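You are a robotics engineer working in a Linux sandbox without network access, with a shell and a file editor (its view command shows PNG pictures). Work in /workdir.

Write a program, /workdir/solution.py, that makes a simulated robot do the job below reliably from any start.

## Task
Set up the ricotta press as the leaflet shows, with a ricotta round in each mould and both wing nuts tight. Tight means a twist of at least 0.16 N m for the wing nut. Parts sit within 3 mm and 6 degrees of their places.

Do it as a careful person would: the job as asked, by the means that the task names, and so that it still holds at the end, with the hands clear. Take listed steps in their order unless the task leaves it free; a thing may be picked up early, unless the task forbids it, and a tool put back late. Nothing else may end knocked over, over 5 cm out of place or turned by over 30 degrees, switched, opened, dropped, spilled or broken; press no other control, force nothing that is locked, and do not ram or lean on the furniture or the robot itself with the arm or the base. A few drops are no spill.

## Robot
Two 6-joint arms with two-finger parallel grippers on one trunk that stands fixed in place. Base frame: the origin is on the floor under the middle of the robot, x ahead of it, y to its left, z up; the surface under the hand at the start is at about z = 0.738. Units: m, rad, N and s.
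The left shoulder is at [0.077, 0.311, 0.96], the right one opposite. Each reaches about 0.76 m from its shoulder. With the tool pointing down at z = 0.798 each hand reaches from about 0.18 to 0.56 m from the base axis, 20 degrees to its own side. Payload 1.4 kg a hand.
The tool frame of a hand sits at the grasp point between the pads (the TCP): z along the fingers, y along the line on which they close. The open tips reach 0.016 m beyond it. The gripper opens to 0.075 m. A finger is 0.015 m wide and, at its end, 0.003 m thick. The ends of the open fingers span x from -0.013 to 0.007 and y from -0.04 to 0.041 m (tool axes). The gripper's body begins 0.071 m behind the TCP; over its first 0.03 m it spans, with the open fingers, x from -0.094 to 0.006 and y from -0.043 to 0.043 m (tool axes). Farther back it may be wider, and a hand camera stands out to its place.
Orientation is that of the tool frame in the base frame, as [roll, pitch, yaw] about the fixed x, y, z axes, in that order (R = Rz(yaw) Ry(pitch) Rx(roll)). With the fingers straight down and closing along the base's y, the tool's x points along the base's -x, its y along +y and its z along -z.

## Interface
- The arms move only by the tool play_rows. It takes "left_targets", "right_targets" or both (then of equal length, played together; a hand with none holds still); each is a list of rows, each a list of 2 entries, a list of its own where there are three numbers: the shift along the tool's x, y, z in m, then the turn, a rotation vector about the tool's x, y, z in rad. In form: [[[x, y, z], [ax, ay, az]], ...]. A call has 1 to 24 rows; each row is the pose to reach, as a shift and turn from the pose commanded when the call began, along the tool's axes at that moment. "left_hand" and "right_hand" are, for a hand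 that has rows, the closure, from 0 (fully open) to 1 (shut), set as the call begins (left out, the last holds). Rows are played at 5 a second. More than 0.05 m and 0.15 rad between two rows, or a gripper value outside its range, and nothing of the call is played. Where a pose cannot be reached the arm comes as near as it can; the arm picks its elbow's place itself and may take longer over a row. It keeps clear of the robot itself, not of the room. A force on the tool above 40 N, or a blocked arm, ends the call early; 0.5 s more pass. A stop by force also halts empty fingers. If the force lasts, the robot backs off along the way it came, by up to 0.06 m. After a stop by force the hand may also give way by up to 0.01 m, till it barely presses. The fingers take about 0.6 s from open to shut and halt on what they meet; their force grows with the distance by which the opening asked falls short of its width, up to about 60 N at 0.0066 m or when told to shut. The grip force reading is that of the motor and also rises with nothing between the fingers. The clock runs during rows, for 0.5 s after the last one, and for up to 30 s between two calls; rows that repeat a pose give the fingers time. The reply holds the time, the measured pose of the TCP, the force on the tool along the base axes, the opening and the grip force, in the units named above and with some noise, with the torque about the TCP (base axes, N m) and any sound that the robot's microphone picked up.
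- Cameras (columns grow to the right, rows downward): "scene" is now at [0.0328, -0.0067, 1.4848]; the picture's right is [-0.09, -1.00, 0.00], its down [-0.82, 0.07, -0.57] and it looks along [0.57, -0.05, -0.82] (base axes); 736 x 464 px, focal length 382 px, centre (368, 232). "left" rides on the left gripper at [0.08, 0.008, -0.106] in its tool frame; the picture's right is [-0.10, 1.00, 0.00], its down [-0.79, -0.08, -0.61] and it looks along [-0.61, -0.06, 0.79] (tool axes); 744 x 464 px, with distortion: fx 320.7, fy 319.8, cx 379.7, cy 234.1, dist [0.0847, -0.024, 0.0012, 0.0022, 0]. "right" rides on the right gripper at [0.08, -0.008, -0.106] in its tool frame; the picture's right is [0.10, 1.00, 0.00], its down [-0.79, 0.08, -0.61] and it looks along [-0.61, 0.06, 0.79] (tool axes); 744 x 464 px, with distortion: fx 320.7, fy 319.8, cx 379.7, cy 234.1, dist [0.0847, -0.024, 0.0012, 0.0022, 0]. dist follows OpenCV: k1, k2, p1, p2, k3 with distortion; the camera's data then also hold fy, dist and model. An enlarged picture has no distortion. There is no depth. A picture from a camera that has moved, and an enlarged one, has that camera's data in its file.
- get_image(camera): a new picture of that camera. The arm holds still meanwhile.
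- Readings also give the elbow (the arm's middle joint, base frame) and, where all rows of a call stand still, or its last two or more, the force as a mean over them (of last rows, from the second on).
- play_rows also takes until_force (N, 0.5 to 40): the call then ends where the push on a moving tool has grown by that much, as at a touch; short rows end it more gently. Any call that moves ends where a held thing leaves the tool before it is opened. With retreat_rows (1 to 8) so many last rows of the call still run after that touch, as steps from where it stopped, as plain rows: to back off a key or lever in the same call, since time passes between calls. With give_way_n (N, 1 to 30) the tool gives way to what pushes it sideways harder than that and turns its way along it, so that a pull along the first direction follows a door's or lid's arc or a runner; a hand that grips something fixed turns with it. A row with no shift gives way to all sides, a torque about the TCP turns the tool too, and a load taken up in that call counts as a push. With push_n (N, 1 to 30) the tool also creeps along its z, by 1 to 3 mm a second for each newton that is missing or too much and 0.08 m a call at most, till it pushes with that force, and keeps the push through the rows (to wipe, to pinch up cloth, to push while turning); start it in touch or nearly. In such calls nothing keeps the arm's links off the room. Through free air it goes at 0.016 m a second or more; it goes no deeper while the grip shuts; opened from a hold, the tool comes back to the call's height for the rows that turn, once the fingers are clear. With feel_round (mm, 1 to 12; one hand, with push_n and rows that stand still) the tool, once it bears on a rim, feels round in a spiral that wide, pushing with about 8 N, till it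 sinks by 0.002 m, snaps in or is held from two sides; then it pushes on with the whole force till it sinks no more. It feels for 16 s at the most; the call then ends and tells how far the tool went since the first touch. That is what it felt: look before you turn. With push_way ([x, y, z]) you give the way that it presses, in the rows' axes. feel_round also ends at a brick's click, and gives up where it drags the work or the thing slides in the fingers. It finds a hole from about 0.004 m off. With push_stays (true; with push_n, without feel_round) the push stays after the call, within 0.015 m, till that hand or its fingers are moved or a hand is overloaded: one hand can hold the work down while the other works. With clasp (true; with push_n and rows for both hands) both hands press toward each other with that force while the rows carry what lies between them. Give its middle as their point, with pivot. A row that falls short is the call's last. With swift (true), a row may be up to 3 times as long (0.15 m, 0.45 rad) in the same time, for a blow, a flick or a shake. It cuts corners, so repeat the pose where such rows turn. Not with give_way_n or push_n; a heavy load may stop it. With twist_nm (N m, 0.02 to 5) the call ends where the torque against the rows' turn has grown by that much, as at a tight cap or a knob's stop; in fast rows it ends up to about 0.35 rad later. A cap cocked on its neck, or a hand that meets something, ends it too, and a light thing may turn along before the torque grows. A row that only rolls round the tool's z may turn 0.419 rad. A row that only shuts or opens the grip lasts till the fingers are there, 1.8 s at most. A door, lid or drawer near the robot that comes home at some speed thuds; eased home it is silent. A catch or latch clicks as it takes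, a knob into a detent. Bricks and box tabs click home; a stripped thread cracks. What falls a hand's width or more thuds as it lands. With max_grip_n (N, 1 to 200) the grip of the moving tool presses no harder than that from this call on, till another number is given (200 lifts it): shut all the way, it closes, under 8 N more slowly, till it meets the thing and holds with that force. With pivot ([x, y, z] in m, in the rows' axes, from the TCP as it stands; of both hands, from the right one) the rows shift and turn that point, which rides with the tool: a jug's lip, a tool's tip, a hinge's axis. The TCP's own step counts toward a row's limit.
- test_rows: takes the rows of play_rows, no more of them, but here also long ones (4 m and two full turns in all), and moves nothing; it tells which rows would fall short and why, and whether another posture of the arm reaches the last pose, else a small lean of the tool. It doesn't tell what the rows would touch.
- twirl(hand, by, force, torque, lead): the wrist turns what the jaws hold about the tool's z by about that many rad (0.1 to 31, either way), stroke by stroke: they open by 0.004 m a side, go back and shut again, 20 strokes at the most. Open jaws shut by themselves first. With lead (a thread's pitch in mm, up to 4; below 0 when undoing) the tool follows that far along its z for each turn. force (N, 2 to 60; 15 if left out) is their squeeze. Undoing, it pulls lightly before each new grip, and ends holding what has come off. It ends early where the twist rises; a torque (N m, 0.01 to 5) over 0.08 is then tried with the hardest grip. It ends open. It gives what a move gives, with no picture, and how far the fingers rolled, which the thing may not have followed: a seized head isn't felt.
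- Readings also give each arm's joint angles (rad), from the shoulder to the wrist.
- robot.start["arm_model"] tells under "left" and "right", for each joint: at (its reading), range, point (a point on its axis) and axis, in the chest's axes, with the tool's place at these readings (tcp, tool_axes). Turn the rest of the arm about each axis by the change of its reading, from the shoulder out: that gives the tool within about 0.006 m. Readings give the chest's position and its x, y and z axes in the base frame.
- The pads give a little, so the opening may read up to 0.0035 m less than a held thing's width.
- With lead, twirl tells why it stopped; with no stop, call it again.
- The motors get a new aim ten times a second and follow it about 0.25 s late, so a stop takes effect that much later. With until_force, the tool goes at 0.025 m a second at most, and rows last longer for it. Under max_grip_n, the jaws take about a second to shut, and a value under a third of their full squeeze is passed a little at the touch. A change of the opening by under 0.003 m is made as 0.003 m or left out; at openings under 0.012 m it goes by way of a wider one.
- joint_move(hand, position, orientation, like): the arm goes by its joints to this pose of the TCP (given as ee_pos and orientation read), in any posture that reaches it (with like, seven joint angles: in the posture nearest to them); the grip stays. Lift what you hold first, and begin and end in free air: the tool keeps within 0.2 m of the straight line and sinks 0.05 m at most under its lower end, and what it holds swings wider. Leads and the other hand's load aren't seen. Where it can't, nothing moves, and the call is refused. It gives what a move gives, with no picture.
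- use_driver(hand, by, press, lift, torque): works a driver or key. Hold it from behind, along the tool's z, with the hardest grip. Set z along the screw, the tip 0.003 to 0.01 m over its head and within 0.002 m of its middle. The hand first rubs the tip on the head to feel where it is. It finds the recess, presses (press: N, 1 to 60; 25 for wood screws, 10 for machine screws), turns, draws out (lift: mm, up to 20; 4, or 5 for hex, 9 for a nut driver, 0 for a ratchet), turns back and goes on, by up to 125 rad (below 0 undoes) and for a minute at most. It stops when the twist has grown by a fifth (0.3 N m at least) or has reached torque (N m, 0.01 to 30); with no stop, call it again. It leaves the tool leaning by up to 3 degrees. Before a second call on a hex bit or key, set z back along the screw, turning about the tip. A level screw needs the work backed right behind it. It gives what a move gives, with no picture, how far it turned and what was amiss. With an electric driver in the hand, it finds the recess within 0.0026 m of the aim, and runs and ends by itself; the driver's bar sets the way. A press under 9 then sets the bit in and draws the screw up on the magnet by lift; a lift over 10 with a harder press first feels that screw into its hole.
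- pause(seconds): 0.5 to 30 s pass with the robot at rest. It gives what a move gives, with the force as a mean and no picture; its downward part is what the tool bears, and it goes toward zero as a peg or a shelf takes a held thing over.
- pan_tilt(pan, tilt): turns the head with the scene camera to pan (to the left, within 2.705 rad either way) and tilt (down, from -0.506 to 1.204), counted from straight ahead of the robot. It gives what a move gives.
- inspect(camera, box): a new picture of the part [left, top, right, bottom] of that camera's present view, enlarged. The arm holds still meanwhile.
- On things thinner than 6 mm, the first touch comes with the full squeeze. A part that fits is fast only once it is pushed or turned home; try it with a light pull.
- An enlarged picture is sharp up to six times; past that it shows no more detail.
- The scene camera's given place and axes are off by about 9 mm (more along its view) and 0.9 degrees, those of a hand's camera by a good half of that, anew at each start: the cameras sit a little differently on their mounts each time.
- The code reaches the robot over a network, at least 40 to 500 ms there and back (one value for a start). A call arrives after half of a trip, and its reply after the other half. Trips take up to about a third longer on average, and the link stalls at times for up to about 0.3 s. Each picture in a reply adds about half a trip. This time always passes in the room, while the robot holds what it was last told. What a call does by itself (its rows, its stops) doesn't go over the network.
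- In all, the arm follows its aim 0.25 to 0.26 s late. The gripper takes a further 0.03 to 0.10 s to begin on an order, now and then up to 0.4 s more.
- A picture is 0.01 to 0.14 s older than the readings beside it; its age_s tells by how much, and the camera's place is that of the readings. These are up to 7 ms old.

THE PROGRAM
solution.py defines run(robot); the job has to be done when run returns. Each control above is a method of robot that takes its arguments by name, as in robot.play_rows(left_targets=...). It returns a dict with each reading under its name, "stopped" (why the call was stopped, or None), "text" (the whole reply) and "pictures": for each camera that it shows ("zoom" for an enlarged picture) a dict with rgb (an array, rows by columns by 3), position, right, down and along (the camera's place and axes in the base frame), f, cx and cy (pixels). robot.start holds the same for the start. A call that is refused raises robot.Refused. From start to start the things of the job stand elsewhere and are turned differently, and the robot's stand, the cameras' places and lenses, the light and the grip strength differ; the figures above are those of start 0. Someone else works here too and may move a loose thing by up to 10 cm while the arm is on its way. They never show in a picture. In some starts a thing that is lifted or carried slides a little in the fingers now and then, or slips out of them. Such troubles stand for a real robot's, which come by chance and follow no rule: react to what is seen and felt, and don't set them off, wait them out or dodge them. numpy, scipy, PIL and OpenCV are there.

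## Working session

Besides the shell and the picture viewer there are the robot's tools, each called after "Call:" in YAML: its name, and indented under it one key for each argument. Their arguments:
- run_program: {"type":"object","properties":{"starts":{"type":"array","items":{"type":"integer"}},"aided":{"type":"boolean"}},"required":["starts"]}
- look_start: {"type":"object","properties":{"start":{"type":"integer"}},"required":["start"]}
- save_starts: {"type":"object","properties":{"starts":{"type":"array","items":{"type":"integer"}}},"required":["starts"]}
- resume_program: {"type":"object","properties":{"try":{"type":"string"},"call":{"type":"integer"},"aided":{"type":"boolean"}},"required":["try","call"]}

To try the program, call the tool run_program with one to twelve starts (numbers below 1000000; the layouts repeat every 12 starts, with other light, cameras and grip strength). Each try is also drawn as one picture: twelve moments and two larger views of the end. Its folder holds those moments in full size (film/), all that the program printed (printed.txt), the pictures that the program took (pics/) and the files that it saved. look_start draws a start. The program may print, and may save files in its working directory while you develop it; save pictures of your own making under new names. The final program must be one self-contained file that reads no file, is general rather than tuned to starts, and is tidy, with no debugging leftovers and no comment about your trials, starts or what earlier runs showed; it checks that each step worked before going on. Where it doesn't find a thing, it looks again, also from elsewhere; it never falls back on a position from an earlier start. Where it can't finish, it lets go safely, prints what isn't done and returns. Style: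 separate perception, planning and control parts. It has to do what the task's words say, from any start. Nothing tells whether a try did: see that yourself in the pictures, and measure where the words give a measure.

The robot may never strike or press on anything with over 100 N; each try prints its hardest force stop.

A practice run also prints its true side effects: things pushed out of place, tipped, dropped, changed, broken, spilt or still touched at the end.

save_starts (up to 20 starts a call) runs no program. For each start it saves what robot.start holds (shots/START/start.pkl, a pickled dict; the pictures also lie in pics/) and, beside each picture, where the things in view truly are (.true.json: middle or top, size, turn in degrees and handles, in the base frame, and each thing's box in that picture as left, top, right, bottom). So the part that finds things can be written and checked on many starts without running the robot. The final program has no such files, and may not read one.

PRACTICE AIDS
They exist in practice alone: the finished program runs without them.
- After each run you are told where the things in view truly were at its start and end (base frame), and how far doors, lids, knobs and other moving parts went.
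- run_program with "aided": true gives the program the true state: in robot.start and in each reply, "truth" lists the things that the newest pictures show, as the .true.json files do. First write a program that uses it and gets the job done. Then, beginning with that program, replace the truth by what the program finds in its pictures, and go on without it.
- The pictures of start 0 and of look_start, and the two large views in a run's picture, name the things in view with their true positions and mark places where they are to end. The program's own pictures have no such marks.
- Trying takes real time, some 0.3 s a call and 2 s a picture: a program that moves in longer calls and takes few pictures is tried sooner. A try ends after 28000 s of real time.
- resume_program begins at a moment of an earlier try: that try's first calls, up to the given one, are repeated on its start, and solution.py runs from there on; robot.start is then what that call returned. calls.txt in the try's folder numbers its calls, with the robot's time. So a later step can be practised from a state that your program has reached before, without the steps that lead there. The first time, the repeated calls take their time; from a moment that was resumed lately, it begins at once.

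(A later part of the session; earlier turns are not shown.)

```bash
cd /workdir; cat dev/p8_skills.py dev/p9_job.py
```

```text
# ----------------------------------------------------------------------------
# Control: what one arm does with the help of its camera
# ----------------------------------------------------------------------------
GRIP_FORCE = {"mould": 14, "round": 4, "follower": 25, "bar": 45, "spacer": 25, "nut": 40, "rod": 60}
PAD_GIVE = 0.9 * MM
NUT_START = 8.0
SNUG_TWIST, FIRM_TWIST, FULL_TWIST = 0.12, 0.2, 0.28


class Worker:
    """One arm with its camera."""

    def __init__(self, link, side, bench, planner):
        self.bench, self.planner = bench, planner
        self.hand = Hand(link, side)
        self.eye = Eye(self.hand, bench, link.robot.start["pictures"][side])

    def travel(self, goal):
        hand = self.hand
        hand.go(self.planner.route(hand, goal), 0.025 if hand.held else 0.032)
        hand.settle(goal, 5 * MM, tries=1)

    def park(self):
        goal = park_pose(self.hand.side)
        if apart(self.hand.pose, goal)[0] > 0.03:
            self.hand.go(self.planner.route(self.hand, goal), 0.025 if self.hand.held else 0.032)

    def break_off(self):
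        """Get clear after trouble, keeping hold of a part that is still in the fingers."""
        hand = self.hand
        hand.relax()
        if hand.held and hand.opening < self.bench.size(WIDTH[hand.held.kind]) - 0.005:
            hand.held = None
        if hand.gripping and not hand.held:
            hand.open_to(hand.opening + 0.025)
        hand.doubt = np.maximum(hand.doubt, [0.006, 1.5 * DEG])
        for _ in range(3):
            try:
                return self.park()
            except Trouble:
                hand.nudge(0.03 * UP)

    def sight_press(self):
        """Find where the hand is from the press with all that is on it."""
        assembly = self.bench.assembly()
        if not self.eye.locate(self.eye.view_of(box_around(assembly, 0.01 + self.hand.doubt[0])), assembly):
            raise Trouble("the press is not where it was")

    def sight(self, part):
        """Find a loose part from where the hand is, among its neighbours."""
        hand, eye, bench = self.hand, self.eye, self.bench
        others = [body for body in bench.loose if body is not part]
        group = [part] + [body for body in others if norm(body.place - part.place) < 0.14]
        view = eye.view_of(box_around([part], 0.03 + 2 * hand.doubt[0]))
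        if not eye.locate(view, group, least=0.25):
            raise Trouble(f"the {part.kind} and its neighbours are not where they were")
        pose, score = eye.pinpoint(view, part, 0.005, others)
        if score < 0.35:
            raise Trouble(f"the {part.kind} is not where it was")
        part.pose = pose

    def close_in(self, goal):
        """Cover the last stretch to a grip without a shake."""
        hand = self.hand
        hand.go([between(hand.pose, goal, 1 - 0.004 / max(apart(hand.pose, goal)[0], 0.004))], 0.008)
        for _ in range(2):
            if apart(hand.pose, goal)[0] > MM:
                hand.go([goal], 0.004)

    def take(self, part, grasp):
        """Grip a loose part; tells the width between the fingers."""
        hand, bench = self.hand, self.bench

        def tool():
            return self.planner.grip_pose(part.kind, part.pose, grasp.heading, grasp.tilt)

        hand.open_to(self.planner.jaw_gap(part.kind))
        self.travel(backed_off(tool(), LOOK_DISTANCE))
        self.sight(part)
        hand.settle(backed_off(tool(), GRIP_DEPTH[part.kind] * MM + 0.02))
        self.sight(part)
        self.close_in(tool())
        grasp_in_tool = inverse(hand.pose) @ part.pose
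        width = hand.shut(GRIP_FORCE[part.kind]) + PAD_GIVE
        if abs(width - bench.size(WIDTH[part.kind])) > 1.5 * MM + (0.02 + 2 * bench.scale_doubt) * width:
            raise Trouble(f"the fingers did not close on the {part.kind}")
        bench.loose.remove(part)
        hand.held, hand.grasp = part, grasp_in_tool
        hand.grasp[1, 3] = 0
        return width

    def lift(self):
        hand = self.hand
        hand.go([raised(hand.pose, 0.03)], 0.008)
        self.check_grasp(self.eye.view_of(box_around([hand.carried()], 0.008)), 2.5 * MM)

    def check_grasp(self, view, spread):
        if self.eye.weigh_up_grasp(view, spread) < 0.3:
            raise Trouble(f"the {self.hand.held.kind} is not seen in the fingers")

    def tool_for(self, place, heading=None):
        """The tool's pose that has the held part upright at place."""
        hand = self.hand
        tool = holding(hand.grasp, place, heading_of(hand.pose) if heading is None else heading)
        if hand.held.kind == "bar":
            tool = swung(tool, place, wrapped(yaw_of(self.bench.press.pose) - yaw_of(tool @ hand.grasp), np.pi))
        return tool

    def put(self, end):
        """Bring the held part into its seat and let go of it."""
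        hand, bench, kind = self.hand, self.bench, self.hand.held.kind

        def peek():
            return self.tool_for(self.planner.peek_place(hand, kind, bench.mouth(kind, end), heading), heading)

        heading = self.planner.putting(hand, kind, hand.grasp, end)[1]
        self.travel(raised(peek(), 0.008))
        self.sight_press()
        for _ in range(4):
            hand.settle(peek())
            self.sight_seat(end)
            mouth = bench.mouth(kind, end)
            above = self.tool_for(mouth + 0.008 * UP)
            if hand.margin(above) < 0:
                raise Trouble(f"the {kind} lies too askew in the fingers")
            hand.settle(above, 0.8 * MM, lever=0.15 if kind == "bar" else 0.04)
            if self.lower_into(end, mouth):
                return self.release(end)
            hand.relax()
            hand.nudge((mouth[2] + 0.014 - hand.carried().place[2]) * UP)
        raise Trouble(f"the {kind} does not go into its seat")

    def sight_seat(self, end):
        """Look closely at the held part and the seat under it."""
        hand, eye, bench, kind = self.hand, self.eye, self.bench, self.hand.held.kind
        mouth = bench.mouth(kind, end)
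        if kind == "bar":
            points = box_around([bench.rod(each) for each in ENDS], 0.012)
        else:
            points = mouth + grid([-1, 1], [-1, 1], [-1, 0]) * (bench.size(WIDTH[kind]) / 2 + 0.012)
        view = eye.view_of(np.vstack([points, box_around([hand.carried()], 0.004)]))
        self.check_grasp(view, 1.5 * MM)
        if not eye.locate(view, bench.assembly()):
            raise Trouble("the press is not where it was")

    def lower_into(self, end, mouth):
        """Lower the held part, and work it loose where it sticks; tells whether it got home."""
        hand, kind = self.hand, self.hand.held.kind
        home = self.bench.seat(kind, end)[2, 3] + (0.008 if kind == "bar" else 0.004)
        lowest = home - 0.016
        if kind == "round":
            tips = apply(hand.pose, PAD)[2] - tip_drop(lean_of(hand.pose @ FINGERS_DOWN))
            lowest = mouth[2] + 0.003 - (tips - hand.carried().place[2])
            home = lowest + 0.004
        elif kind == "nut":
            home = mouth[2] - 0.0035
        for radius in (0.005, 0.007, 0):
            self.sink(mouth, lowest)
            foot = hand.carried().place
            if foot[2] < home or not radius:
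                return foot[2] < home and norm((foot - mouth)[:2]) < 0.007
            hand.play(spiralled(hand.pose, radius) if foot[2] > mouth[2] - 0.004 else shaken(hand.pose, 0.7))

    def sink(self, mouth, lowest):
        """Steer the held part down to the mouth, then let it slide on until it bears on something."""
        hand, follows = self.hand, True
        for _ in range(25):
            foot = hand.carried().place[2]
            if foot < lowest + 0.5 * MM or hand.strain[2] < (-0.012 if follows else -0.008):
                break
            step = min(2.5 * MM if abs(foot - mouth[2]) < 0.01 else 0.005, foot - lowest + 0.5 * MM)
            if foot > mouth[2] + MM:
                hand.go([self.tool_for([*mouth[:2], foot - step])], 0.004)
            else:
                hand.nudge(-step * UP, step=0.003)
            follows = foot - hand.carried().place[2] > 0.4 * step

    def release(self, end):
        """Let go of the held part and see that it sits in its seat."""
        hand, bench, part = self.hand, self.bench, self.hand.carried()
        hand.relax()
        hand.open_to(self.planner.jaw_gap(part.kind))
        hand.held = None
        place = bench.seat(part.kind, end)[:3, 3] + bench.size(NUT_START) * (part.kind == "nut") * UP
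        part.pose = upright(place, yaw_of(part.pose if part.kind == "nut" else bench.press.pose))
        bench.seated[part.kind, end] = part
        hand.go([backed_off(hand.pose, GRIP_DEPTH[part.kind] * MM + 0.025)], 0.012)
        self.sight_press()
        if not self.eye.confirm(part):
            del bench.seated[part.kind, end]
            raise Trouble(f"the {part.kind} does not sit in its seat")

    def screw(self, end):
        """Run a nut down its rod in half turns and tighten it; tells the twist reached."""
        hand, nut = self.hand, self.bench.seated["nut", end]
        tilt, frictions, snug = self.planner.turning(hand, nut)[0], [], False

        def tool():
            return self.planner.wound_up(hand, nut, tilt)

        hand.open_to(FULL_OPENING)
        self.travel(raised(tool(), 0.03))
        self.sight_press()
        hand.settle(raised(tool(), 0.004))
        for _ in range(22):
            self.sight_nut(end)
            if apart(hand.pose, tool())[1] > 0.5:
                hand.swing(nut.place, self.swing_back(tool()), 0.14)
            if apart(hand.pose, tool())[0] > 2 * MM or apart(hand.pose, tool())[1] > 3 * DEG:
                hand.settle(tool())
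            if abs(hand.shut(GRIP_FORCE["nut"]) + PAD_GIVE - self.bench.size(WIDTH["nut"])) > 3 * MM:
                raise Trouble("the fingers did not close on the nut")
            start = heading_of(hand.pose)
            stroke = self.swing_back(upright(nut.place, bearing(hand.side, nut.place) + STROKE[1]) @ FINGERS_DOWN)
            twist = self.tighten(nut, stroke, np.median(frictions or [0.08])) if snug else 0
            if not snug:
                snug = hand.swing(nut.place, stroke, 0.13, sink=1.5 * MM, twist_nm=SNUG_TWIST)
                frictions += [] if snug else [hand.read("moment")[2]]
            elif twist < SNUG_TWIST:
                snug = False
            turn = wrapped(heading_of(hand.pose) - start + np.pi / 2) - np.pi / 2
            nut.pose = raised(swung(nut.pose, nut.place, turn + 15 * DEG * snug), 0.2 * MM * turn)
            hand.relax()
            hand.open_to(FULL_OPENING)
            if twist >= FIRM_TWIST:
                hand.go([raised(hand.pose, 0.03)], 0.012)
                return twist
            hand.swing(nut.place, self.swing_back(tool()), 0.28, swift=True)
        raise Trouble("the nut does not come tight")

    def swing_back(self, tool):
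        """The turn about the vertical from the hand's heading to the tool's, by the way that the wrist allows."""
        ahead = bearing(self.hand.side, self.hand.place)
        return wrapped(heading_of(tool) - ahead) - wrapped(heading_of(self.hand.pose) - ahead)

    def sight_nut(self, end):
        """See where the nut is on its rod and how its wings stand."""
        bench, nut = self.bench, self.bench.seated["nut", end]
        view = self.eye.view_of(box_around([nut], 0.02))
        if not self.eye.locate(view, [nut, bench.seated["spacer", end], bench.seated["bar", 0]]):
            raise Trouble("the press is not where it was")
        fit = search([view], [nut], nut.pose, [0.3 * MM, 0.3 * MM, MM, 0.002, 0.002, 0.3],
                     [body for body in bench.assembly() if body is not nut], np.arange(-30, 31, 10) * DEG)
        if fit.score < 0.3:
            raise Trouble("the nut is not to be seen on its rod")
        pose = fit.motion @ nut.pose
        nut.pose = upright([*nut.place[:2], pose[2, 3]], yaw_of(pose))

    def tighten(self, nut, stroke, friction):
        """Turn on in small steps until the twist is full or has been firm for a while; tells the twist."""
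        twists = [0.0]
        for _ in range(int(abs(stroke) / (4 * DEG))):
            self.hand.swing(nut.place, -4 * DEG, 0.1, hold=3)
            twists.append(self.hand.read("moment")[2] - friction)
            if twists[-1] >= FULL_TWIST or sum(twist >= FIRM_TWIST for twist in twists) >= 5:
                return max(twists)
        return min(twists[-2:])

    def haul(self, end, presses):
        """Take the press by a rod and draw it through these poses."""
        hand, bench = self.hand, self.bench
        tools = self.planner.hauling(hand, end, presses)[0]
        hand.open_to(0.055)
        self.travel(backed_off(tools[0], 0.09))
        self.sight_press()
        hand.settle(backed_off(tools[0], 0.06), 3 * MM)
        self.close_in(tools[0])
        if not 0.004 < hand.shut(GRIP_FORCE["rod"]) < 0.011:
            raise Trouble("the fingers did not close on the rod")
        foot = hand.place[2]
        while hand.place[2] < foot + 0.004 and hand.strain[2] < 0.04:
            hand.nudge(0.008 * UP)
        start = hand.pose
        path = [displaced(start, difference(tool, tools[0])) for tool in tools]
        hand.play(poses_along(path, 0.008, 0.05))
        for _ in range(2):
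            miss = (path[-1][:3, 3] - hand.place) * [1, 1, 0]
            if norm(miss) > 0.004 and norm(hand.strain[:2]) < 0.04:
                hand.nudge(miss * min(1.0, 0.02 / norm(miss)))
        hand.nudge(-hand.strain[2] * UP)
        hand.relax()
        hand.open_to(0.055)
        bench.move_press(presses[-1])
        hand.go([backed_off(hand.pose, 0.075)], 0.015)

# ----------------------------------------------------------------------------
# The job
# ----------------------------------------------------------------------------
ORDER = ("mould", "round", "follower", "bar", "spacer", "nut")


class Job:
    def __init__(self, robot):
        self.link, self.bench = Link(robot), Bench()
        self.planner = Planner(self.bench)
        self.workers = [Worker(self.link, side, self.bench, self.planner) for side in SIDES]
        self.surveyor, self.twists = None, {}

    def start_up(self):
        for worker in self.workers:
            goal = park_pose(worker.hand.side)
            worker.hand.go([goal])
            worker.hand.settle(goal, tries=1)
            worker.eye.calibrate()
        self.surveyor = Surveyor(self.link, self.bench)
        self.survey()

    def survey(self):
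        for worker in self.workers:
            worker.park()
        self.surveyor.survey_press()
        self.surveyor.survey_trays()
        self.surveyor.survey_parts()

    def bring_press_near(self):
        """Draw the press to where both arms reach it; tells whether it had to be moved."""
        for moves in range(7):
            move = None if self.bench.seated else HaulPlanner(self.bench).next_move()
            if move is None:
                break
            worker = max(self.workers, key=lambda each: self.planner.hauling(each.hand, *move)[1])
            worker.haul(*move)
            worker.park()
            self.surveyor.survey_press()
        return moves > 0

    def open_seats(self, kind):
        return [end for end in ([0] if kind == "bar" else ENDS) if (kind, end) not in self.bench.seated]

    def choose(self, kind):
        """The worker, the part, the seat and the grasp to go on with, so that the next part has a good way too."""
        bench, options = self.bench, {}
        parts, ends = [body for body in bench.loose if body.kind == kind], self.open_seats(kind)
        if not parts:
            raise Trouble(f"no {kind} is to be seen")
        for part in parts:
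            for end in ends:
                grasps = [(self.planner.grasp(worker.hand, part, end), worker) for worker in self.workers]
                options[part, end] = max(grasps, key=lambda entry: entry[0].worth)

        def merit(pair):
            worths = [options[other][0].worth for other in options
                      if other == pair or (other[0] is not pair[0] and other[1] != pair[1])]
            return min(worths), -options[pair][0].worth

        part, end = max(options, key=merit)
        return options[part, end][1], part, end, options[part, end][0]

    def clear_for(self, worker):
        for other in self.workers:
            if other is not worker:
                other.park()

    def install(self, kind):
        for worker in self.workers:
            if worker.hand.held:
                return worker.put(max(self.open_seats(kind), key=lambda end: self.planner.putting(
                    worker.hand, kind, worker.hand.grasp, end)[0]))
        worker, part, end, grasp = self.choose(kind)
        self.clear_for(worker)
        width = worker.take(part, grasp)
        if kind == "mould" and self.bench.scale_doubt > 0.01:
            self.rescale(width / (WIDTH[kind] * MM), worker.hand)
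        worker.lift()
        worker.put(end)

    def tighten(self, end):
        nut = self.bench.seated["nut", end]
        worker = max(self.workers, key=lambda each: self.planner.turning(each.hand, nut)[1])
        self.clear_for(worker)
        self.twists[end] = worker.screw(end)

    def work(self):
        if self.bring_press_near():
            self.survey()
        for kind in ORDER:
            while self.open_seats(kind):
                self.install(kind)
        for end in ENDS:
            if end not in self.twists:
                self.tighten(end)
        self.clear_for(None)

    def recover(self):
        for worker in self.workers:
            worker.break_off()
        self.survey()

    def run(self):
        self.start_up()
        for _ in range(4):
            try:
                return self.work()
            except Trouble as trouble:
                print(f"Trouble: {trouble}.")
                self.recover()

    def rescale(self, scale, hand):
        """Take the parts' size from the width of a gripped one."""
        eye, factor = self.surveyor.eye, scale / self.bench.scale
        self.bench.rescale(scale, eye)
        self.bench.scale_doubt = 0.005
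        hand.held.shape = self.bench.shapes[hand.held.kind]
        for worker in self.workers:
            worker.hand.offset += (factor - 1) * (worker.hand.place - eye)
            worker.hand.doubt = np.maximum(worker.hand.doubt, [0.005, DEG])
```

```bash
cd /workdir; cat dev/dbg.py dev/core.py dev/replay.py solution.py; ls runs | tail -30
```

```text
import core,pickle,sys,os,time,traceback
from core import *
NAME={'cheese mould':'mould','ricotta round':'round','wooden follower':'follower','pressing bar':'bar','rod spacer':'spacer','wing nut':'nut','press base':'press'}
class Rec:
    def __init__(s,robot):
        s._r=robot;s.start=robot.start;s.Refused=robot.Refused;s.log=[('start',{},robot.start)];s.truth=robot.start.get('truth',[]);s.n=0
    def __getattr__(s,n):
        if n.startswith('__'): raise AttributeError(n)
        def f(**kw):
            r=getattr(s._r,n)(**kw);s.n+=1;s.log.append((n,kw,{k:v for k,v in r.items() if k!='pictures'}))
            if 'pictures' in r and r['pictures']: s.pic=r['pictures'];s.truth=r.get('truth',[])
            if r.get('stopped'): say('   STOP',n,r['stopped'])
            if 'heard' in r['text'].lower() or 'sound' in r['text'].lower(): say('   SOUND',[l for l in r['text'].splitlines() if 'heard' in l.lower() or 'sound' in l.lower()])
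            return r
        return f
    def save(s): pickle.dump(s.log,open('log.pkl','wb'));pickle.dump(FITS,open('fits.pkl','wb'))
R=[None];FITS=[]
def say(*a):
    with open('dbg.txt','a') as f: print('%4d'%R[0].n,*a,file=f)
def mm(x,d=1): return np.round(np.array(x)*1e3,d)
def tw(T): return np.round(to_twist(T)*[1e3,1e3,1e3,57.3,57.3,57.3],1)
def truth(kind=None): return [(NAME.get(t['name']),t['centre'],t['yaw'],t['tilt']) for t in R[0].truth if NAME.get(t['name']) and kind in(None,NAME.get(t['name']))]
def install(robot):
    R[0]=rec=Rec(robot);os.makedirs('fit',exist_ok=True)
    real=core.search;count=[0]
    def search(views,bodies,frame,spread,*a,**k):
        f=real(views,bodies,frame,spread,*a,**k);v=views[0];who=sys._getframe(1).f_code.co_name
        if who=='calibrate': return f
        others=a[0] if a else k.get('others',())
        moved=[b.at(f.motion@b.pose) for b in bodies]
        if not hasattr(v,'im'): v.im=draw(v,[]);v.tag='%04d'%rec.n;v.row=0
        v.im=draw(v,moved,others,im=v.im,col={'locate':(0,0,255),'weigh_up_grasp':(0,255,0)}.get(who,(255,0,0)));v.row+=1
        cv2.putText(v.im,'%s %.2f'%(who,f.score),(5,20+18*v.row),0,.5,(0,255,255),1)
        cv2.imwrite('fit/%s.jpg'%v.tag,v.im)
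        P=bodies[0].place
        FITS.append(dict(n=rec.n,who=who,pose=v.pose,screens=v.screens,bodies=[b.at(b.pose) for b in bodies],frame=frame,spread=spread,others=[b.at(b.pose) for b in others],fit=f))
        say('   fit %-14s %-8s %d sc %.2f n %3d cost %4.1f'%(who,bodies[0].kind,len(bodies),f.score,f.count,f.cost),mm(apply(f.motion,P)-P),tw(f.motion)[3:])
        return f
    core.search=search
    return rec
def state(h,tag=''):
    say(tag,h.side,'p',mm(h.place),'ori',np.round(np.degrees(Rotation.from_matrix((h.pose@FINGERS_DOWN)[:3,:3]).as_euler('xyz')),1),'strain',mm(h.strain[:3]),np.round(h.strain[3:]*57.3,1),'F',h.read('force'),'M',h.read('moment'),'op',mm(h.opening))
Link.__getstate__=lambda s:{'readings':{k:v for k,v in s.readings.items() if k!='pictures'}}
def restore(path,robot,link_of):
    st=pickle.load(open('/workdir/runs/'+path,'rb'));link=link_of(st);link.robot=robot;link.readings.update(robot.start);return st
def guarded(main):
    def run(robot):
        robot=install(robot)
        try: main(robot)
        except Exception: say(traceback.format_exc());print(traceback.format_exc()[-600:])
        finally: robot.save()
    return run
def trace(cls,*names):
    for name in names:
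        def wrap(f,name=name):
            def g(s,*a,**k):
                h=getattr(s,'hand',s if isinstance(s,Hand) else None)
                if name=='recover': say('TROUBLE',traceback.format_exc(limit=-3))
                if name in LOUD: say('>>',name,*[x for x in a if isinstance(x,(str,int))])
                r=f(s,*a,**k)
                if name in AFTER: AFTER[name](s,a,r)
                return r
            return g
        setattr(cls,name,wrap(getattr(cls,name)))
def rel(s,kind,end):
    b=s.bench;P=inverse(b.press.pose)@b.seated[kind,end].pose;return mm(P[:3,3]/b.scale),round(lean_of(P)/DEG,1)
def true_rel():
    T=[t for t in R[0].truth if t['name']=='press base']
    if not T: return ''
    p=T[0];s=p['size'][0]/.24;P=inverse(upright([*p['centre'][:2],p['foot_top_z'][0]],p['yaw']*DEG))
    return [(NAME[t['name']],mm(apply(P,[*t['centre'][:2],t['foot_top_z'][0]])/s,0).tolist(),t['tilt']) for t in R[0].truth if NAME.get(t['name'],'press')!='press' and t['foot_top_z'][0]>p['foot_top_z'][0]+.015]
LOUD={'take','put','haul','install','release','screw','recover'}
AFTER=dict(
 settle=lambda s,a,r: say('   settle',mm(difference(a[0],s.pose)[:3]),np.round(difference(a[0],s.pose)[3:]/DEG,1)),
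 close_in=lambda s,a,r: say('   close_in',mm(difference(a[0],s.hand.pose)[:3]),'strain',mm(s.hand.strain[:3])),
 take=lambda s,a,r: say('   took',a[0].kind,'width',mm(r),'expected',mm(s.bench.size(WIDTH[a[0].kind])),'true',[mm(t['size'][1]) for t in R[0].truth if NAME.get(t['name'])==a[0].kind][:1],'grasp',tw(s.hand.grasp)),
 sink=lambda s,a,r: say('   sink foot-mouth',mm(s.hand.carried().place-a[0]),'z/s',mm((s.hand.carried().place[2]-s.bench.press.place[2])/s.bench.scale),'strain',mm(s.hand.strain[:3]),'F',s.hand.read('force')),
 release=lambda s,a,r: say('   seated',list(s.bench.seated)[-1],rel(s,*list(s.bench.seated)[-1])[0],'true',[t[1:] for t in true_rel() if t[0]==list(s.bench.seated)[-1][0]]),
 choose=lambda s,a,r: say('   choose',r[0].hand.side,mm(r[1].place,0),r[2],np.round(np.degrees([r[3].heading,r[3].tilt])),round(r[3].worth,2)),
 survey_press=lambda s,a,r: say('   press',mm(s.bench.press.place,0),round(yaw_of(s.bench.press.pose)/DEG),'scale %.3f'%s.bench.scale,truth('press')),
 survey_parts=lambda s,a,r: say('   parts',[b.kind[0] for b in s.bench.loose],len(s.bench.trays)),
 haul=lambda s,a,r: say('   hauled',s.hand.side,mm(a[1][0][:2,3],0),'->',mm(a[1][-1][:2,3],0),round(yaw_of(a[1][-1])/DEG)),
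 swing=lambda s,a,r: say('     swing %.0f'%(a[1]/DEG),r,'strain',mm(s.strain[:3]),round(s.strain[5]/DEG,1),'Mz',s.read('moment')[2],'op',mm(s.opening)),
 sight_nut=lambda s,a,r: say('   nut z/s',mm((s.bench.seated['nut',a[0]].place[2]-s.bench.press.place[2])/s.bench.scale),round(yaw_of(s.bench.seated['nut',a[0]].pose)/DEG),[(t[1][2],t[2]) for t in truth('nut')],truth('press')),
 screw=lambda s,a,r: say('   screwed',a[0],round(r,2)),
 install=lambda s,a,r: checkpoint(s,a[0]),
 recover=lambda s,a,r: (say('   truth',truth()),checkpoint(s,'recovered')),
 bring_press_near=lambda s,a,r: checkpoint(s,'near'),
 calibrate=lambda s,a,r: say('   calibrate',r,tw(s.correction)),
)
for cls in (Hand,Worker,Job,Surveyor,Eye): trace(cls,*[n for n in set(AFTER)|LOUD if n in vars(cls)])
def checkpoint(job,name):
    pickle.dump(job,open('ck_%d_%s.pkl'%(R[0].n+getattr(job,'n0',0),name),'wb'))
def resume_job(path,robot):
    job=restore(path,robot,lambda j:j.link);job.n0=int(path.split('ck_')[1].split('_')[0]);return job
import glob as _g, pickle, sys, os
for _f in sorted(_g.glob('/workdir/dev/p[0-9]_*.py')):
    exec(compile(open(_f).read(),_f,'exec'))
np.set_printoptions(precision=4,suppress=True,linewidth=170)
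from sheet import sheet
def load(n):
    return pickle.load(open(sorted(_g.glob('/workdir/runs/%03d_*'%n if isinstance(n,int) else '/workdir/runs/'+n))[-1]+'/log.pkl','rb'))
def draw(view,bodies,others=(),im=None,col=(0,0,255),k=1,spacing=7):
    if im is None: im=cv2.resize((255*(view.rgb[:,:,::-1]/255.)**0.75).astype(np.uint8),None,fx=k,fy=k,interpolation=cv2.INTER_CUBIC)
    if bodies:
      for p in view.outline(bodies,others,spacing)[1]:
        cv2.circle(im,tuple(np.round(((p+.5)*k-.5)*16).astype(int)),12,col,-1,cv2.LINE_AA,4)
    return im
"""python3 replay.py RUN : re-run RUN's solution.py against its logged replies; dumps every search() to /tmp/fits_RUN.pkl"""
import sys,os,pickle,importlib.util
sys.path.insert(0,'/workdir/dev')
import core,dbg
class Fake:
    class Refused(Exception): pass
    def __init__(s,log): s.start=log[0][2];s.log=log;s.i=0
    def __getattr__(s,n):
        if n.startswith('__'): raise AttributeError(n)
        def f(**k):
            if s.i+1>=len(s.log): raise SystemExit('end at %d'%s.i)
            if s.log[s.i+1][0]!=n:
                if n=='play_rows': return {'stopped':None,'text':''}
                while s.log[s.i+1][0]!=n: s.i+=1;s.link.readings.update(s.log[s.i][2])
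            s.i+=1;dbg.R[0].n=s.i-1
            return s.log[s.i][2]
        return f
def with_pictures(run):
    import glob,json,cv2
    log=core.load(run)
    def pic(f):
        p=json.load(open(f));p['rgb']=cv2.imread(f[:-4]+'png')[:,:,::-1].copy();return p
    files=sorted(glob.glob('/workdir/runs/%s/pics/*.json'%run),key=lambda f:int(os.path.basename(f).split('_')[0]))
    files=[f for f in files if 'true' not in f and not os.path.basename(f).startswith('000')]
    idx=[i for i,e in enumerate(log) if e[0] in('inspect','get_image')]
    for i,f in zip(idx,files[-len(idx):]):
        log[i][2]['pictures']={'zoom' if log[i][0]=='inspect' else log[i][1]['camera']:pic(f)}
    return log
def replay(run,src=None,first=0):
    log=with_pictures(run);first=int(first)
    if first: log=[('start',{},{**log[0][2],**[e[2] for e in log[:first+1] if 'left_ee_pos' in e[2]][-1]})]+log[first+1:]
    call=core.Link.call
    def c(s,*a,**k): Fake.link=s;return call(s,*a,**k)
    core.Link.call=c
    d='/tmp/replay_'+run;os.makedirs(d,exist_ok=True);os.chdir(d)
    if os.path.exists('dbg.txt'): os.remove('dbg.txt')
    fits=[];real=core.search
    def search(views,bodies,frame,spread,*a,**k):
        f=real(views,bodies,frame,spread,*a,**k);v=views[0]
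        import copy;w=copy.copy(v);w._slopes=None;w.__dict__.pop('im',None)
        fits.append(dict(n=dbg.R[0].n,who=sys._getframe(2).f_code.co_name,view=w,bodies=[b.at(b.pose) for b in bodies],frame=frame,spread=spread,others=[b.at(b.pose) for b in (a[0] if a else k.get('others',()))],fit=f,truth=dbg.R[0].truth))
        return f
    core.search=search
    g={};exec(compile(open(src or '/workdir/runs/%s/solution.py'%run).read(),'s','exec'),g)
    try: g['run'](Fake(log))
    except SystemExit as e: print(e)
    pickle.dump(fits,open('/tmp/fits_%s_%d.pkl'%(run,first),'wb'));print(run,len(fits))
if __name__=='__main__': replay(*sys.argv[1:])
import sys; sys.path.insert(0,'/workdir/dev')
from dbg import *
def run(robot): guarded(main)(robot)
def main(robot):
    job=Job(robot);job.run()
    job.surveyor.view_of(box_around(job.bench.assembly(),.02));say('END',job.twists,true_rel());print('END',job.twists)
009_start10
009_start11
009_start2
009_start3
009_start4
009_start5
009_start6
009_start7
009_start8
009_start9
010_start3
011_start3
012_start3
013_start3
013_start5
014_start5
015_start5
016_start5
017_start108
017_start109
017_start110
017_start111
017_start112
017_start113
017_start114
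017_start115
017_start116
017_start117
017_start118
017_start119
```

```bash
cd /workdir/runs; ls 017_start108 | head -30; for s in 108 109; do echo == $s; awk '/>> install bar/,/>> install spacer/' 017_start$s/dbg.txt | cut -c1-170 | head -60; done
```

```text
calls.txt
ck_121_mould.pkl
ck_157_mould.pkl
ck_197_round.pkl
ck_238_round.pkl
ck_280_follower.pkl
ck_321_follower.pkl
ck_373_bar.pkl
ck_415_spacer.pkl
ck_460_spacer.pkl
ck_498_nut.pkl
ck_532_nut.pkl
ck_77_near.pkl
dbg.txt
film.png
fit
fits.pkl
log.pkl
printed.txt
solution.py
== 108
 321 >> install bar
 321    choose right [ 500. -328.  755.] 0 [-8.  0.] 0.72
 323 >> take
 326    settle [ 2.  -1.5  3.2] [-0.1 -0.5  0. ]
 327    fit locate         bar      5 sc 0.65 n 263 cost  2.9 [-14.1   2.8  -2.5] [0.6 1.3 1.1]
 327    fit pinpoint       bar      1 sc 0.86 n 131 cost  0.9 [-0.6  0.   0.4] [-0.  -0.2 -0.1]
 331    settle [ 2.2 -0.8  1. ] [-0.2 -0.2 -0. ]
 332    fit locate         bar      5 sc 0.63 n 332 cost  0.4 [-0.1  1.5 -0.6] [-0.6 -0.2  0.1]
 332    fit pinpoint       bar      1 sc 0.81 n 157 cost  0.1 [-0.3 -0.   0.2] [ 0.   0.  -0.1]
 335    close_in [ 0.1  0.5 -0.1] strain [-5.7  0.8 -8.9]
 337    took bar width 29.7 expected 29.4 true [np.float64(30.0)] grasp [ -45.9    0.    19.4 -180.     0.3    0.4]
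 339    fit weigh_up_grasp bar      1 sc 0.75 n 128 cost  0.1 [0.5 0.1 0.4] [-0.1 -0.2  0.4]
 339    fit weigh_up_grasp bar      1 sc 0.75 n 128 cost  0.1 [0.5 0.1 0.4] [-0.1 -0.2  0.4]
 339 >> put 0
 342    settle [-2.   0.9 -1. ] [ 0.2  0.2 -0.1]
 343    fit locate         press    9 sc 0.55 n 323 cost  2.8 [11.8 12.8  3.9] [ 0.9 -0.6 -0.4]
 344    settle [0.1 0.3 2. ] [ 0.3 -0.2 -0. ]
 345    fit weigh_up_grasp bar      1 sc 0.65 n 145 cost  1.7 [-0.  -0.5 -1.2] [-1.9 -0.6 -0.2]
 345    fit weigh_up_grasp bar      1 sc 0.66 n 147 cost  0.7 [ 0.1 -0.5 -1.2] [-1.9 -1.2 -0.1]
 345    fit locate         press    9 sc 0.50 n 328 cost  2.4 [-0.5  0.9  3.2] [1.  0.1 0.4]
 349    settle [1.7 0.7 2.9] [ 0.1 -0.3  0.2]
 355    sink foot-mouth [-0.3 -0.5 -0.2] z/s 174.4 strain [-1.8 -1.2 -9.2] F [ 0.4 -0.1  0.3]
 366    sink foot-mouth [  1.   -0.9 -34.7] z/s 136.8 strain [ -3.4  -0.9 -14.9] F [1.4 1.  4.5]
 368    sink foot-mouth [  0.8   0.2 -44.3] z/s 126.3 strain [ -3.4  -1.9 -10. ] F [1.1 0.7 2.1]
 368 >> release 0
 372    fit locate         press    10 sc 0.58 n 500 cost  0.4 [ 3.7 -0.9 -3.3] [-0.  -0.6 -0.3]
 373    fit confirm        bar      1 sc 0.72 n 174 cost  0.1 [-0.  -0.1  0.9] [-0.  -0.8 -0.1]
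 373    seated ('bar', 0) [ -0.    0.3 124. ] true [([-1.0, 8.0, 123.0], 0)]
 373 >> install spacer
== 109
 296 >> install bar
 296    choose right [ 481. -203.  731.] 0 [-16.  10.] 0.54
 297 >> take
 300    settle [0.3 1.4 0.4] [ 0.2 -0.2 -0. ]
 301    fit locate         bar      5 sc 0.58 n 358 cost  1.7 [ -4.  -11.2  -2.6] [-1.  -0.2 -0.3]
 301    fit pinpoint       bar      1 sc 0.79 n 147 cost  0.1 [ 0.  -0.1 -0.2] [-0. -0. -0.]
 302    settle [-0.2 -0.4  0.9] [-0.   0.2  0.1]
 303    fit locate         bar      5 sc 0.57 n 373 cost  0.1 [ 0.5 -1.2  0.3] [-0.  -0.1 -0.2]
 303    fit pinpoint       bar      1 sc 0.77 n 166 cost  0.1 [ 0.1 -0.  -0.2] [-0. -0. -0.]
 306    close_in [0.2 0.7 0.9] strain [-2.3 -2.1 -4.4]
 308    took bar width 34.1 expected 33.9 true [np.float64(34.0)] grasp [-50.5   0.   28.9 179.3  -0.2 -15.4]
 310    fit weigh_up_grasp bar      1 sc 0.67 n 190 cost  0.4 [-0.4  0.3 -1.3] [ 0.7  0.4 -0.2]
 310    fit weigh_up_grasp bar      1 sc 0.70 n 191 cost  0.1 [-0.2  0.1 -0.2] [ 0.1 -0.1 -0.2]
 310 >> put 0
 313    settle [-1.1  0.8  2. ] [ 0.7 -0.1  0.2]
 314    fit locate         press    9 sc 0.48 n 274 cost  1.4 [-5.  11.5  1.4] [1.6 0.4 0.6]
 315    settle [0.5 0.8 1.5] [ 0.3 -0.3 -0.1]
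 316    fit weigh_up_grasp bar      1 sc 0.65 n 195 cost  1.1 [0.5 0.4 1.1] [ 1.  -0.3  0. ]
 316    fit weigh_up_grasp bar      1 sc 0.65 n 195 cost  0.3 [0.5 0.4 1.2] [ 1.  -0.4  0. ]
 316    fit locate         press    9 sc 0.52 n 286 cost  0.2 [-1.1  0.3  0.7] [-0.1  0.2  0. ]
 319    settle [-0.3 -0.2 -1.3] [-0.2  0.3  0. ]
 339    sink foot-mouth [  0.6   1.  -53.2] z/s 124.3 strain [ -0.    0.3 -12. ] F [1.1 0.9 4.4]
 339 >> release 0
 343    fit locate         press    10 sc 0.51 n 487 cost  0.2 [1.6 1.8 0.6] [ 0.7  0.  -0.3]
 344    fit confirm        bar      1 sc 0.68 n 185 cost  0.1 [ 0.2 -0.3  0.6] [-0.3 -0.4  0.1]
 344    seated ('bar', 0) [ -0.1  -0.1 124. ] true [([-2.0, 7.0, 125.0], 0)]
 344 >> install spacer
```

View /workdir/runs/017_start108/film.png

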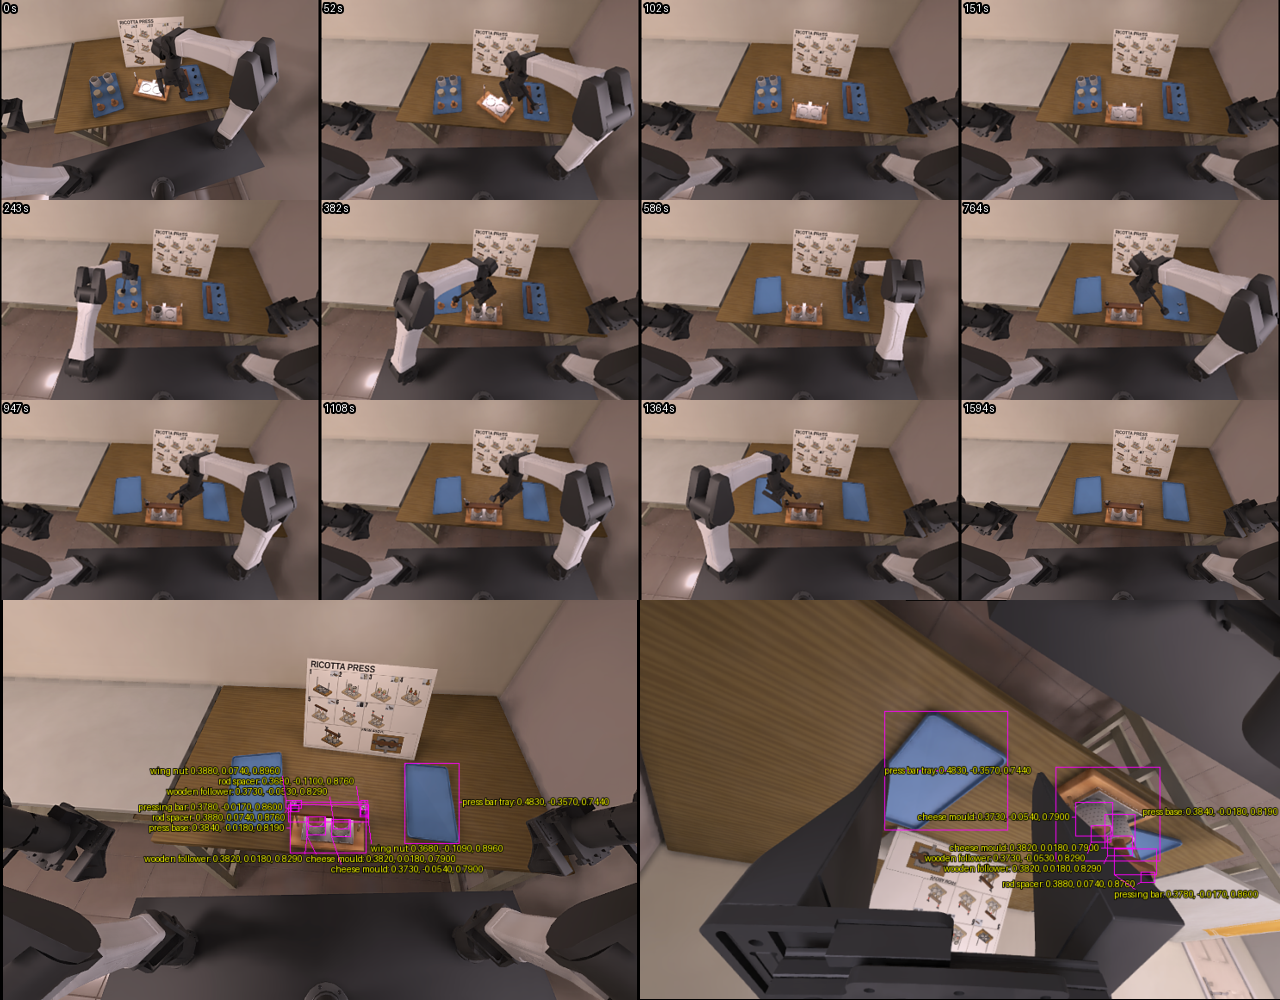

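```bash
cd /workdir/runs; for s in 110 111 114 116 117; do echo == $s; awk '/>> install bar/,/>> install spacer/' 017_start$s/dbg.txt | grep -E "sink|took|weigh|TROUBLE|Trouble|seated|choose" | awk '!/weigh/ || (c++%2==0)' | cut -c1-130 | head -24; done
```

```text
== 110
 394    choose right [ 518. -251.  751.] 0 [ 4. 15.] 0.72
 407    took bar width 34.2 expected 33.8 true [np.float64(34.0)] grasp [ -49.5    0.    33.2    0.1 -165.3    0.6]
 409    fit weigh_up_grasp bar      1 sc 0.61 n 194 cost  0.7 [-1.   0.6 -1.4] [-0.2  0.4  0.9]
 415    fit weigh_up_grasp bar      1 sc 0.67 n 199 cost  0.5 [-0.   0.5  1.3] [ 0.7 -0.3  0.1]
 434    sink foot-mouth [  0.4   1.5 -35.9] z/s 140.6 strain [ -0.4  -0.8 -13.7] F [1.9 2.  6. ]
 435    sink foot-mouth [  0.3   1.9 -35.9] z/s 140.6 strain [ -0.3  -1.  -13.2] F [ 0.5 -0.1  5.2]
 436    sink foot-mouth [  0.2   2.  -36. ] z/s 140.6 strain [ -0.2  -1.2 -13.3] F [-0.1 -0.9  4.7]
 440    fit weigh_up_grasp bar      1 sc 0.71 n 196 cost  0.6 [ 0.4 -0.3 -0.9] [-1.1 -0.3 -0.2]
 459    sink foot-mouth [  0.6   0.6 -54. ] z/s 123.5 strain [ -1.    0.6 -11.2] F [1.4 1.6 5.6]
 464    seated ('bar', 0) [  0.1  -0.1 124. ] true [([1.0, 6.0, 124.0], 0)]
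== 111
 303    choose right [ 452. -231.  728.] 0 [-13.  15.] 0.57
 315    took bar width 34.7 expected 34.4 true [np.float64(34.0)] grasp [-52.3   0.   32.2 178.3   0.1 -22.5]
 317    fit weigh_up_grasp bar      1 sc 0.72 n 199 cost  0.2 [-0.   0.6 -0.2] [-0.2  0.2  0.6]
 324    fit weigh_up_grasp bar      1 sc 0.62 n 203 cost  0.1 [ 0.1 -0.5  0. ] [ 0.  -0.1 -0. ]
 346    sink foot-mouth [ -1.1   2.  -50.6] z/s 127.5 strain [  1.5  -0.5 -13.8] F [2.8 2.7 5.5]
 351 TROUBLE Traceback (most recent call last):
    raise Trouble(f"the {part.kind} does not sit in its seat")
core.Trouble: the bar does not sit in its seat
 360 TROUBLE Traceback (most recent call last):
    worker, part, end, grasp = self.choose(kind)
  File "/workdir/dev/p9_job.py", line 51, in choose
    raise Trouble(f"no {kind} is to be seen")
core.Trouble: no bar is to be seen
 367 TROUBLE Traceback (most recent call last):
    worker, part, end, grasp = self.choose(kind)
  File "/workdir/dev/p9_job.py", line 51, in choose
    raise Trouble(f"no {kind} is to be seen")
core.Trouble: no bar is to be seen
 374 TROUBLE Traceback (most recent call last):
    worker, part, end, grasp = self.choose(kind)
  File "/workdir/dev/p9_job.py", line 51, in choose
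    raise Trouble(f"no {kind} is to be seen")
core.Trouble: no bar is to be seen
== 114
 474    choose right [ 492. -330.  736.] 0 [-1.  5.] 0.83
 487    took bar width 33.8 expected 33.9 true [np.float64(34.0)] grasp [ -52.5    0.    24.1    0.2 -175.1   -0.2]
 489    fit weigh_up_grasp bar      1 sc 0.63 n 165 cost  0.1 [-0.1  0.   0.6] [-0.1 -0.3  0.2]
 495    fit weigh_up_grasp bar      1 sc 0.63 n 163 cost  0.3 [0.2 0.  0.7] [ 0.5 -0.4 -0. ]
 511    sink foot-mouth [ -0.    1.  -35.6] z/s 140.9 strain [ -1.   -1.2 -12.4] F [0.9 0.2 4. ]
 512    sink foot-mouth [  0.1   0.4 -35.8] z/s 140.7 strain [ -0.9  -0.6 -12.1] F [-0.1 -0.8  3. ]
 513    sink foot-mouth [  0.2   0.4 -35.8] z/s 140.7 strain [ -1.   -0.6 -12.1] F [0.8 1.8 3.5]
 517    fit weigh_up_grasp bar      1 sc 0.63 n 158 cost  0.1 [-0.1 -0.1  0.1] [-0.   0.3 -0. ]
 535    sink foot-mouth [  0.1   0.2 -35.8] z/s 140.8 strain [  0.1   0.1 -11.5] F [0.7 1.7 5.6]
 537    sink foot-mouth [  0.4   0.6 -35.9] z/s 140.7 strain [ -0.1  -0.2 -16.3] F [0.4 0.1 8.1]
 538    sink foot-mouth [  0.4   0.5 -35.9] z/s 140.7 strain [ -0.   -0.1 -16.2] F [-1.4 -0.3  5.8]
 544    fit weigh_up_grasp bar      1 sc 0.64 n 162 cost  0.3 [ 0.3 -0.1  0.1] [ 0.1  0.3 -0.1]
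 566    sink foot-mouth [ -0.4   0.5 -52.3] z/s 125.2 strain [ -2.   -1.5 -12.2] F [ 0.6 -0.8  3.2]
 571    seated ('bar', 0) [  0.   0. 124.] true [([-1.0, 7.0, 125.0], 0)]
== 116
 309    choose right [ 440. -329.  744.] 0 [4. 5.] 0.83
 323    took bar width 33.9 expected 33.9 true [np.float64(34.0)] grasp [ -53.1    0.    23.    -0.1 -175.3   -0.1]
 325    fit weigh_up_grasp bar      1 sc 0.65 n 141 cost  0.3 [-0.8 -0.4 -0.8] [ 0.3  0.3 -0.4]
 331    fit weigh_up_grasp bar      1 sc 0.65 n 143 cost  0.2 [ 0.  -0.1  0. ] [0.2 0.3 0. ]
 350    sink foot-mouth [  0.4   1.  -48.1] z/s 129.1 strain [ -0.4  -0.4 -12.5] F [-0.2 -0.6  2.8]
 355 TROUBLE Traceback (most recent call last):
    raise Trouble(f"the {part.kind} does not sit in its seat")
core.Trouble: the bar does not sit in its seat
 364 TROUBLE Traceback (most recent call last):
    worker, part, end, grasp = self.choose(kind)
  File "/workdir/dev/p9_job.py", line 51, in choose
    raise Trouble(f"no {kind} is to be seen")
core.Trouble: no bar is to be seen
 371 TROUBLE Traceback (most recent call last):
    worker, part, end, grasp = self.choose(kind)
  File "/workdir/dev/p9_job.py", line 51, in choose
    raise Trouble(f"no {kind} is to be seen")
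core.Trouble: no bar is to be seen
== 117
 312    choose right [ 477. -291.  729.] 0 [-8. 10.] 0.77
 325    took bar width 34.2 expected 34.1 true [np.float64(34.0)] grasp [-50.5   0.   29.4 179.1  -0.2 -15.6]
 327    fit weigh_up_grasp bar      1 sc 0.67 n 156 cost  0.3 [0.3 0.6 1. ] [-0.2 -0.1  0.6]
 333    fit weigh_up_grasp bar      1 sc 0.59 n 169 cost  0.3 [ 0.3  0.1 -0.4] [-0.3 -0.1  0. ]
 342    sink foot-mouth [ 0.7  0.7 -1.7] z/s 173.0 strain [-1.1 -0.8 -9.7] F [1.3 1.8 5.5]
 344    sink foot-mouth [ 1.8  1.7 -1.2] z/s 173.5 strain [ -2.   -1.7 -12.1] F [-0.1  1.2  4.7]
 350    sink foot-mouth [  0.6   1.5 -22.1] z/s 153.8 strain [ -0.8  -1.6 -16.1] F [1.5 2.5 8.2]
 355    fit weigh_up_grasp bar      1 sc 0.66 n 130 cost 14.4 [0.5 0.6 7.5] [ 7.8 -0.4 -0.8]
 362    sink foot-mouth [0.1 0.5 0.2] z/s 174.7 strain [-0.1 -1.  -8. ] F [2.6 1.2 3. ]
 372    sink foot-mouth [ -1.    0.8 -33.3] z/s 143.4 strain [  1.2  -1.  -11.9] F [0.6 0.5 2.6]
 374    sink foot-mouth [ -0.9   0.9 -34.5] z/s 142.2 strain [  1.2  -1.2 -15.7] F [2.4 2.4 7.2]
 378    fit weigh_up_grasp bar      1 sc 0.64 n 126 cost  0.3 [-0.3  0.1 -0.6] [-0.5 -0.2  0.2]
 396    sink foot-mouth [ -0.1   0.2 -20.8] z/s 155.1 strain [ -0.3  -0.5 -11.7] F [1.3 2.6 3.8]
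 398    sink foot-mouth [  0.5  -0.4 -21.1] z/s 154.8 strain [ -0.6  -0.  -16.6] F [2.1 4.6 7.9]
 399    sink foot-mouth [  0.6  -0.1 -20.6] z/s 155.2 strain [ -0.5  -0.1 -16.5] F [-0.9 -0.2  7. ]
 403    fit weigh_up_grasp bar      1 sc 0.57 n 110 cost 14.0 [0.5 1.4 7. ] [ 7.7  0.3 -0.1]
 419    sink foot-mouth [  0.4  -0.7 -20.3] z/s 155.5 strain [  0.7   2.1 -11.7] F [1.6 3.  6.7]
 421    sink foot-mouth [  0.6  -0.6 -20.3] z/s 155.6 strain [  0.7   1.9 -16.4] F [1.9 2.  7.6]
 422    sink foot-mouth [  1.2  -1.1 -20.4] z/s 155.4 strain [  0.3   2.3 -16.4] F [-0.6  0.8  6.6]
 424 TROUBLE Traceback (most recent call last):
    raise Trouble(f"the {kind} does not go into its seat")
core.Trouble: the bar does not go into its seat
    raise Trouble(f"the {kind} does not go into its seat")
core.Trouble: the bar does not go into its seat
```

```bash
cd /workdir/runs; grep -H -E "STOP|SOUND" 017_*/dbg.txt | grep -v "torque grew" | cut -c1-220; for s in 112 113; do echo == $s; grep -B14 -A3 "left the tool" 017_start$s/dbg.txt | head -20 | cut -c1-150; done
```

```text
017_start112/dbg.txt: 257    STOP play_rows stopped in row 13 (left hand): the held thing left the tool; the commanded pose is now the measured one
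017_start113/dbg.txt:  79    STOP play_rows stopped in row 6 (left hand): the held thing left the tool; the commanded pose is now the measured one
== 112
 243 >> install round
 243    choose left [476. 380. 754.] -1 [11.  0.] 1.0
 243 >> take
 246    settle [-4.6  3.5 -4.5] [ 0.9  0.9 -0. ]
 247    fit locate         round    4 sc 0.64 n 283 cost  3.7 [-2.7 12.6 -4.3] [ 2.8  0.3 -1.1]
 247    fit pinpoint       round    1 sc 0.65 n 131 cost  0.9 [-0.1  0.   0.6] [ 0.1 -0.   0. ]
 248    settle [-1.2 -0.7 -1.7] [-0.2  0.3  0. ]
 249    fit locate         round    4 sc 0.62 n 319 cost  0.3 [ 0.3 -0.4 -0.6] [ 0.6 -0.   0. ]
 249    fit pinpoint       round    1 sc 0.68 n 137 cost  2.0 [-0.3 -0.2  0.3] [-0.3  0.1 -0. ]
 252    close_in [2.6 0.  3. ] strain [ 0.9 -1.3 -3.3]
 254    took round width 49.7 expected 49.2 true [np.float64(49.0)] grasp [ -2.9   0.   41.5 -17.3 178.7  -0.1]
 256    fit weigh_up_grasp round    1 sc 0.60 n 247 cost  0.5 [-1.4 -0.7 -0.5] [-0.5  0.2 -0. ]
 256    fit weigh_up_grasp round    1 sc 0.60 n 247 cost  0.2 [-1.4 -0.7 -0.5] [-0.5  0.2 -0. ]
 256 >> put -1
 257    STOP play_rows stopped in row 13 (left hand): the held thing left the tool; the commanded pose is now the measured one
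 257 TROUBLE Traceback (most recent call last):
  File "/workdir/dev/p8_skills.py", line 21, in travel
    hand.go(self.planner.route(hand, goal), 0.025 if hand.held else 0.032)
    ~~~~~~~^^^^^^^^^^^^^^^^^^^^^^^^^^^^^^^^^^^^^^^^^^^^^^^^^^^^^^^^^^^^^^^
  File "/workdir/dev/p6_hand.py", line 98, in go
== 113
  65 >> install mould
  65    choose left [629. 290. 745.] 1 [14. 45.] 0.76
  65 >> take
  68    settle [-0.2 -0.1 -1.9] [0.2 0.4 0.1]
  69    fit locate         mould    4 sc 0.62 n 408 cost  2.2 [-9.3  3.5 -5.9] [ 0.1 -0.1  1.4]
  69    fit pinpoint       mould    1 sc 0.66 n 285 cost  2.3 [-1.2 -0.3  0.5] [-0.   0.3  0. ]
  70    settle [-0.8  0.9 -1.9] [0.  0.1 0.2]
  71    fit locate         mould    4 sc 0.57 n 561 cost  0.8 [ 0.   1.  -0.4] [-0.2  0.7 -0.6]
  71    fit pinpoint       mould    1 sc 0.62 n 336 cost  2.1 [ 0.  -0.1 -0. ] [ 0.  -0.3  0. ]
  74    close_in [-2.1 -0.1 -0.9] strain [-0.   1.  -3.7]
  76    took mould width 55.4 expected 54.8 true [np.float64(56.0)] grasp [  26.6    0.    33.7   16.3 -134.2   -6.5]
  78    fit weigh_up_grasp mould    1 sc 0.53 n 428 cost  2.8 [-0.8  0.4 -3.1] [ 0.8  2.2 -0. ]
  78    fit weigh_up_grasp mould    1 sc 0.53 n 428 cost  1.0 [-0.8  0.4 -3.1] [ 0.8  2.2 -0. ]
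  78 >> put 1
  79    STOP play_rows stopped in row 6 (left hand): the held thing left the tool; the commanded pose is now the measured one
  79 TROUBLE Traceback (most recent call last):
  File "/workdir/dev/p8_skills.py", line 21, in travel
    hand.go(self.planner.route(hand, goal), 0.025 if hand.held else 0.032)
    ~~~~~~~^^^^^^^^^^^^^^^^^^^^^^^^^^^^^^^^^^^^^^^^^^^^^^^^^^^^^^^^^^^^^^^
  File "/workdir/dev/p6_hand.py", line 98, in go
```

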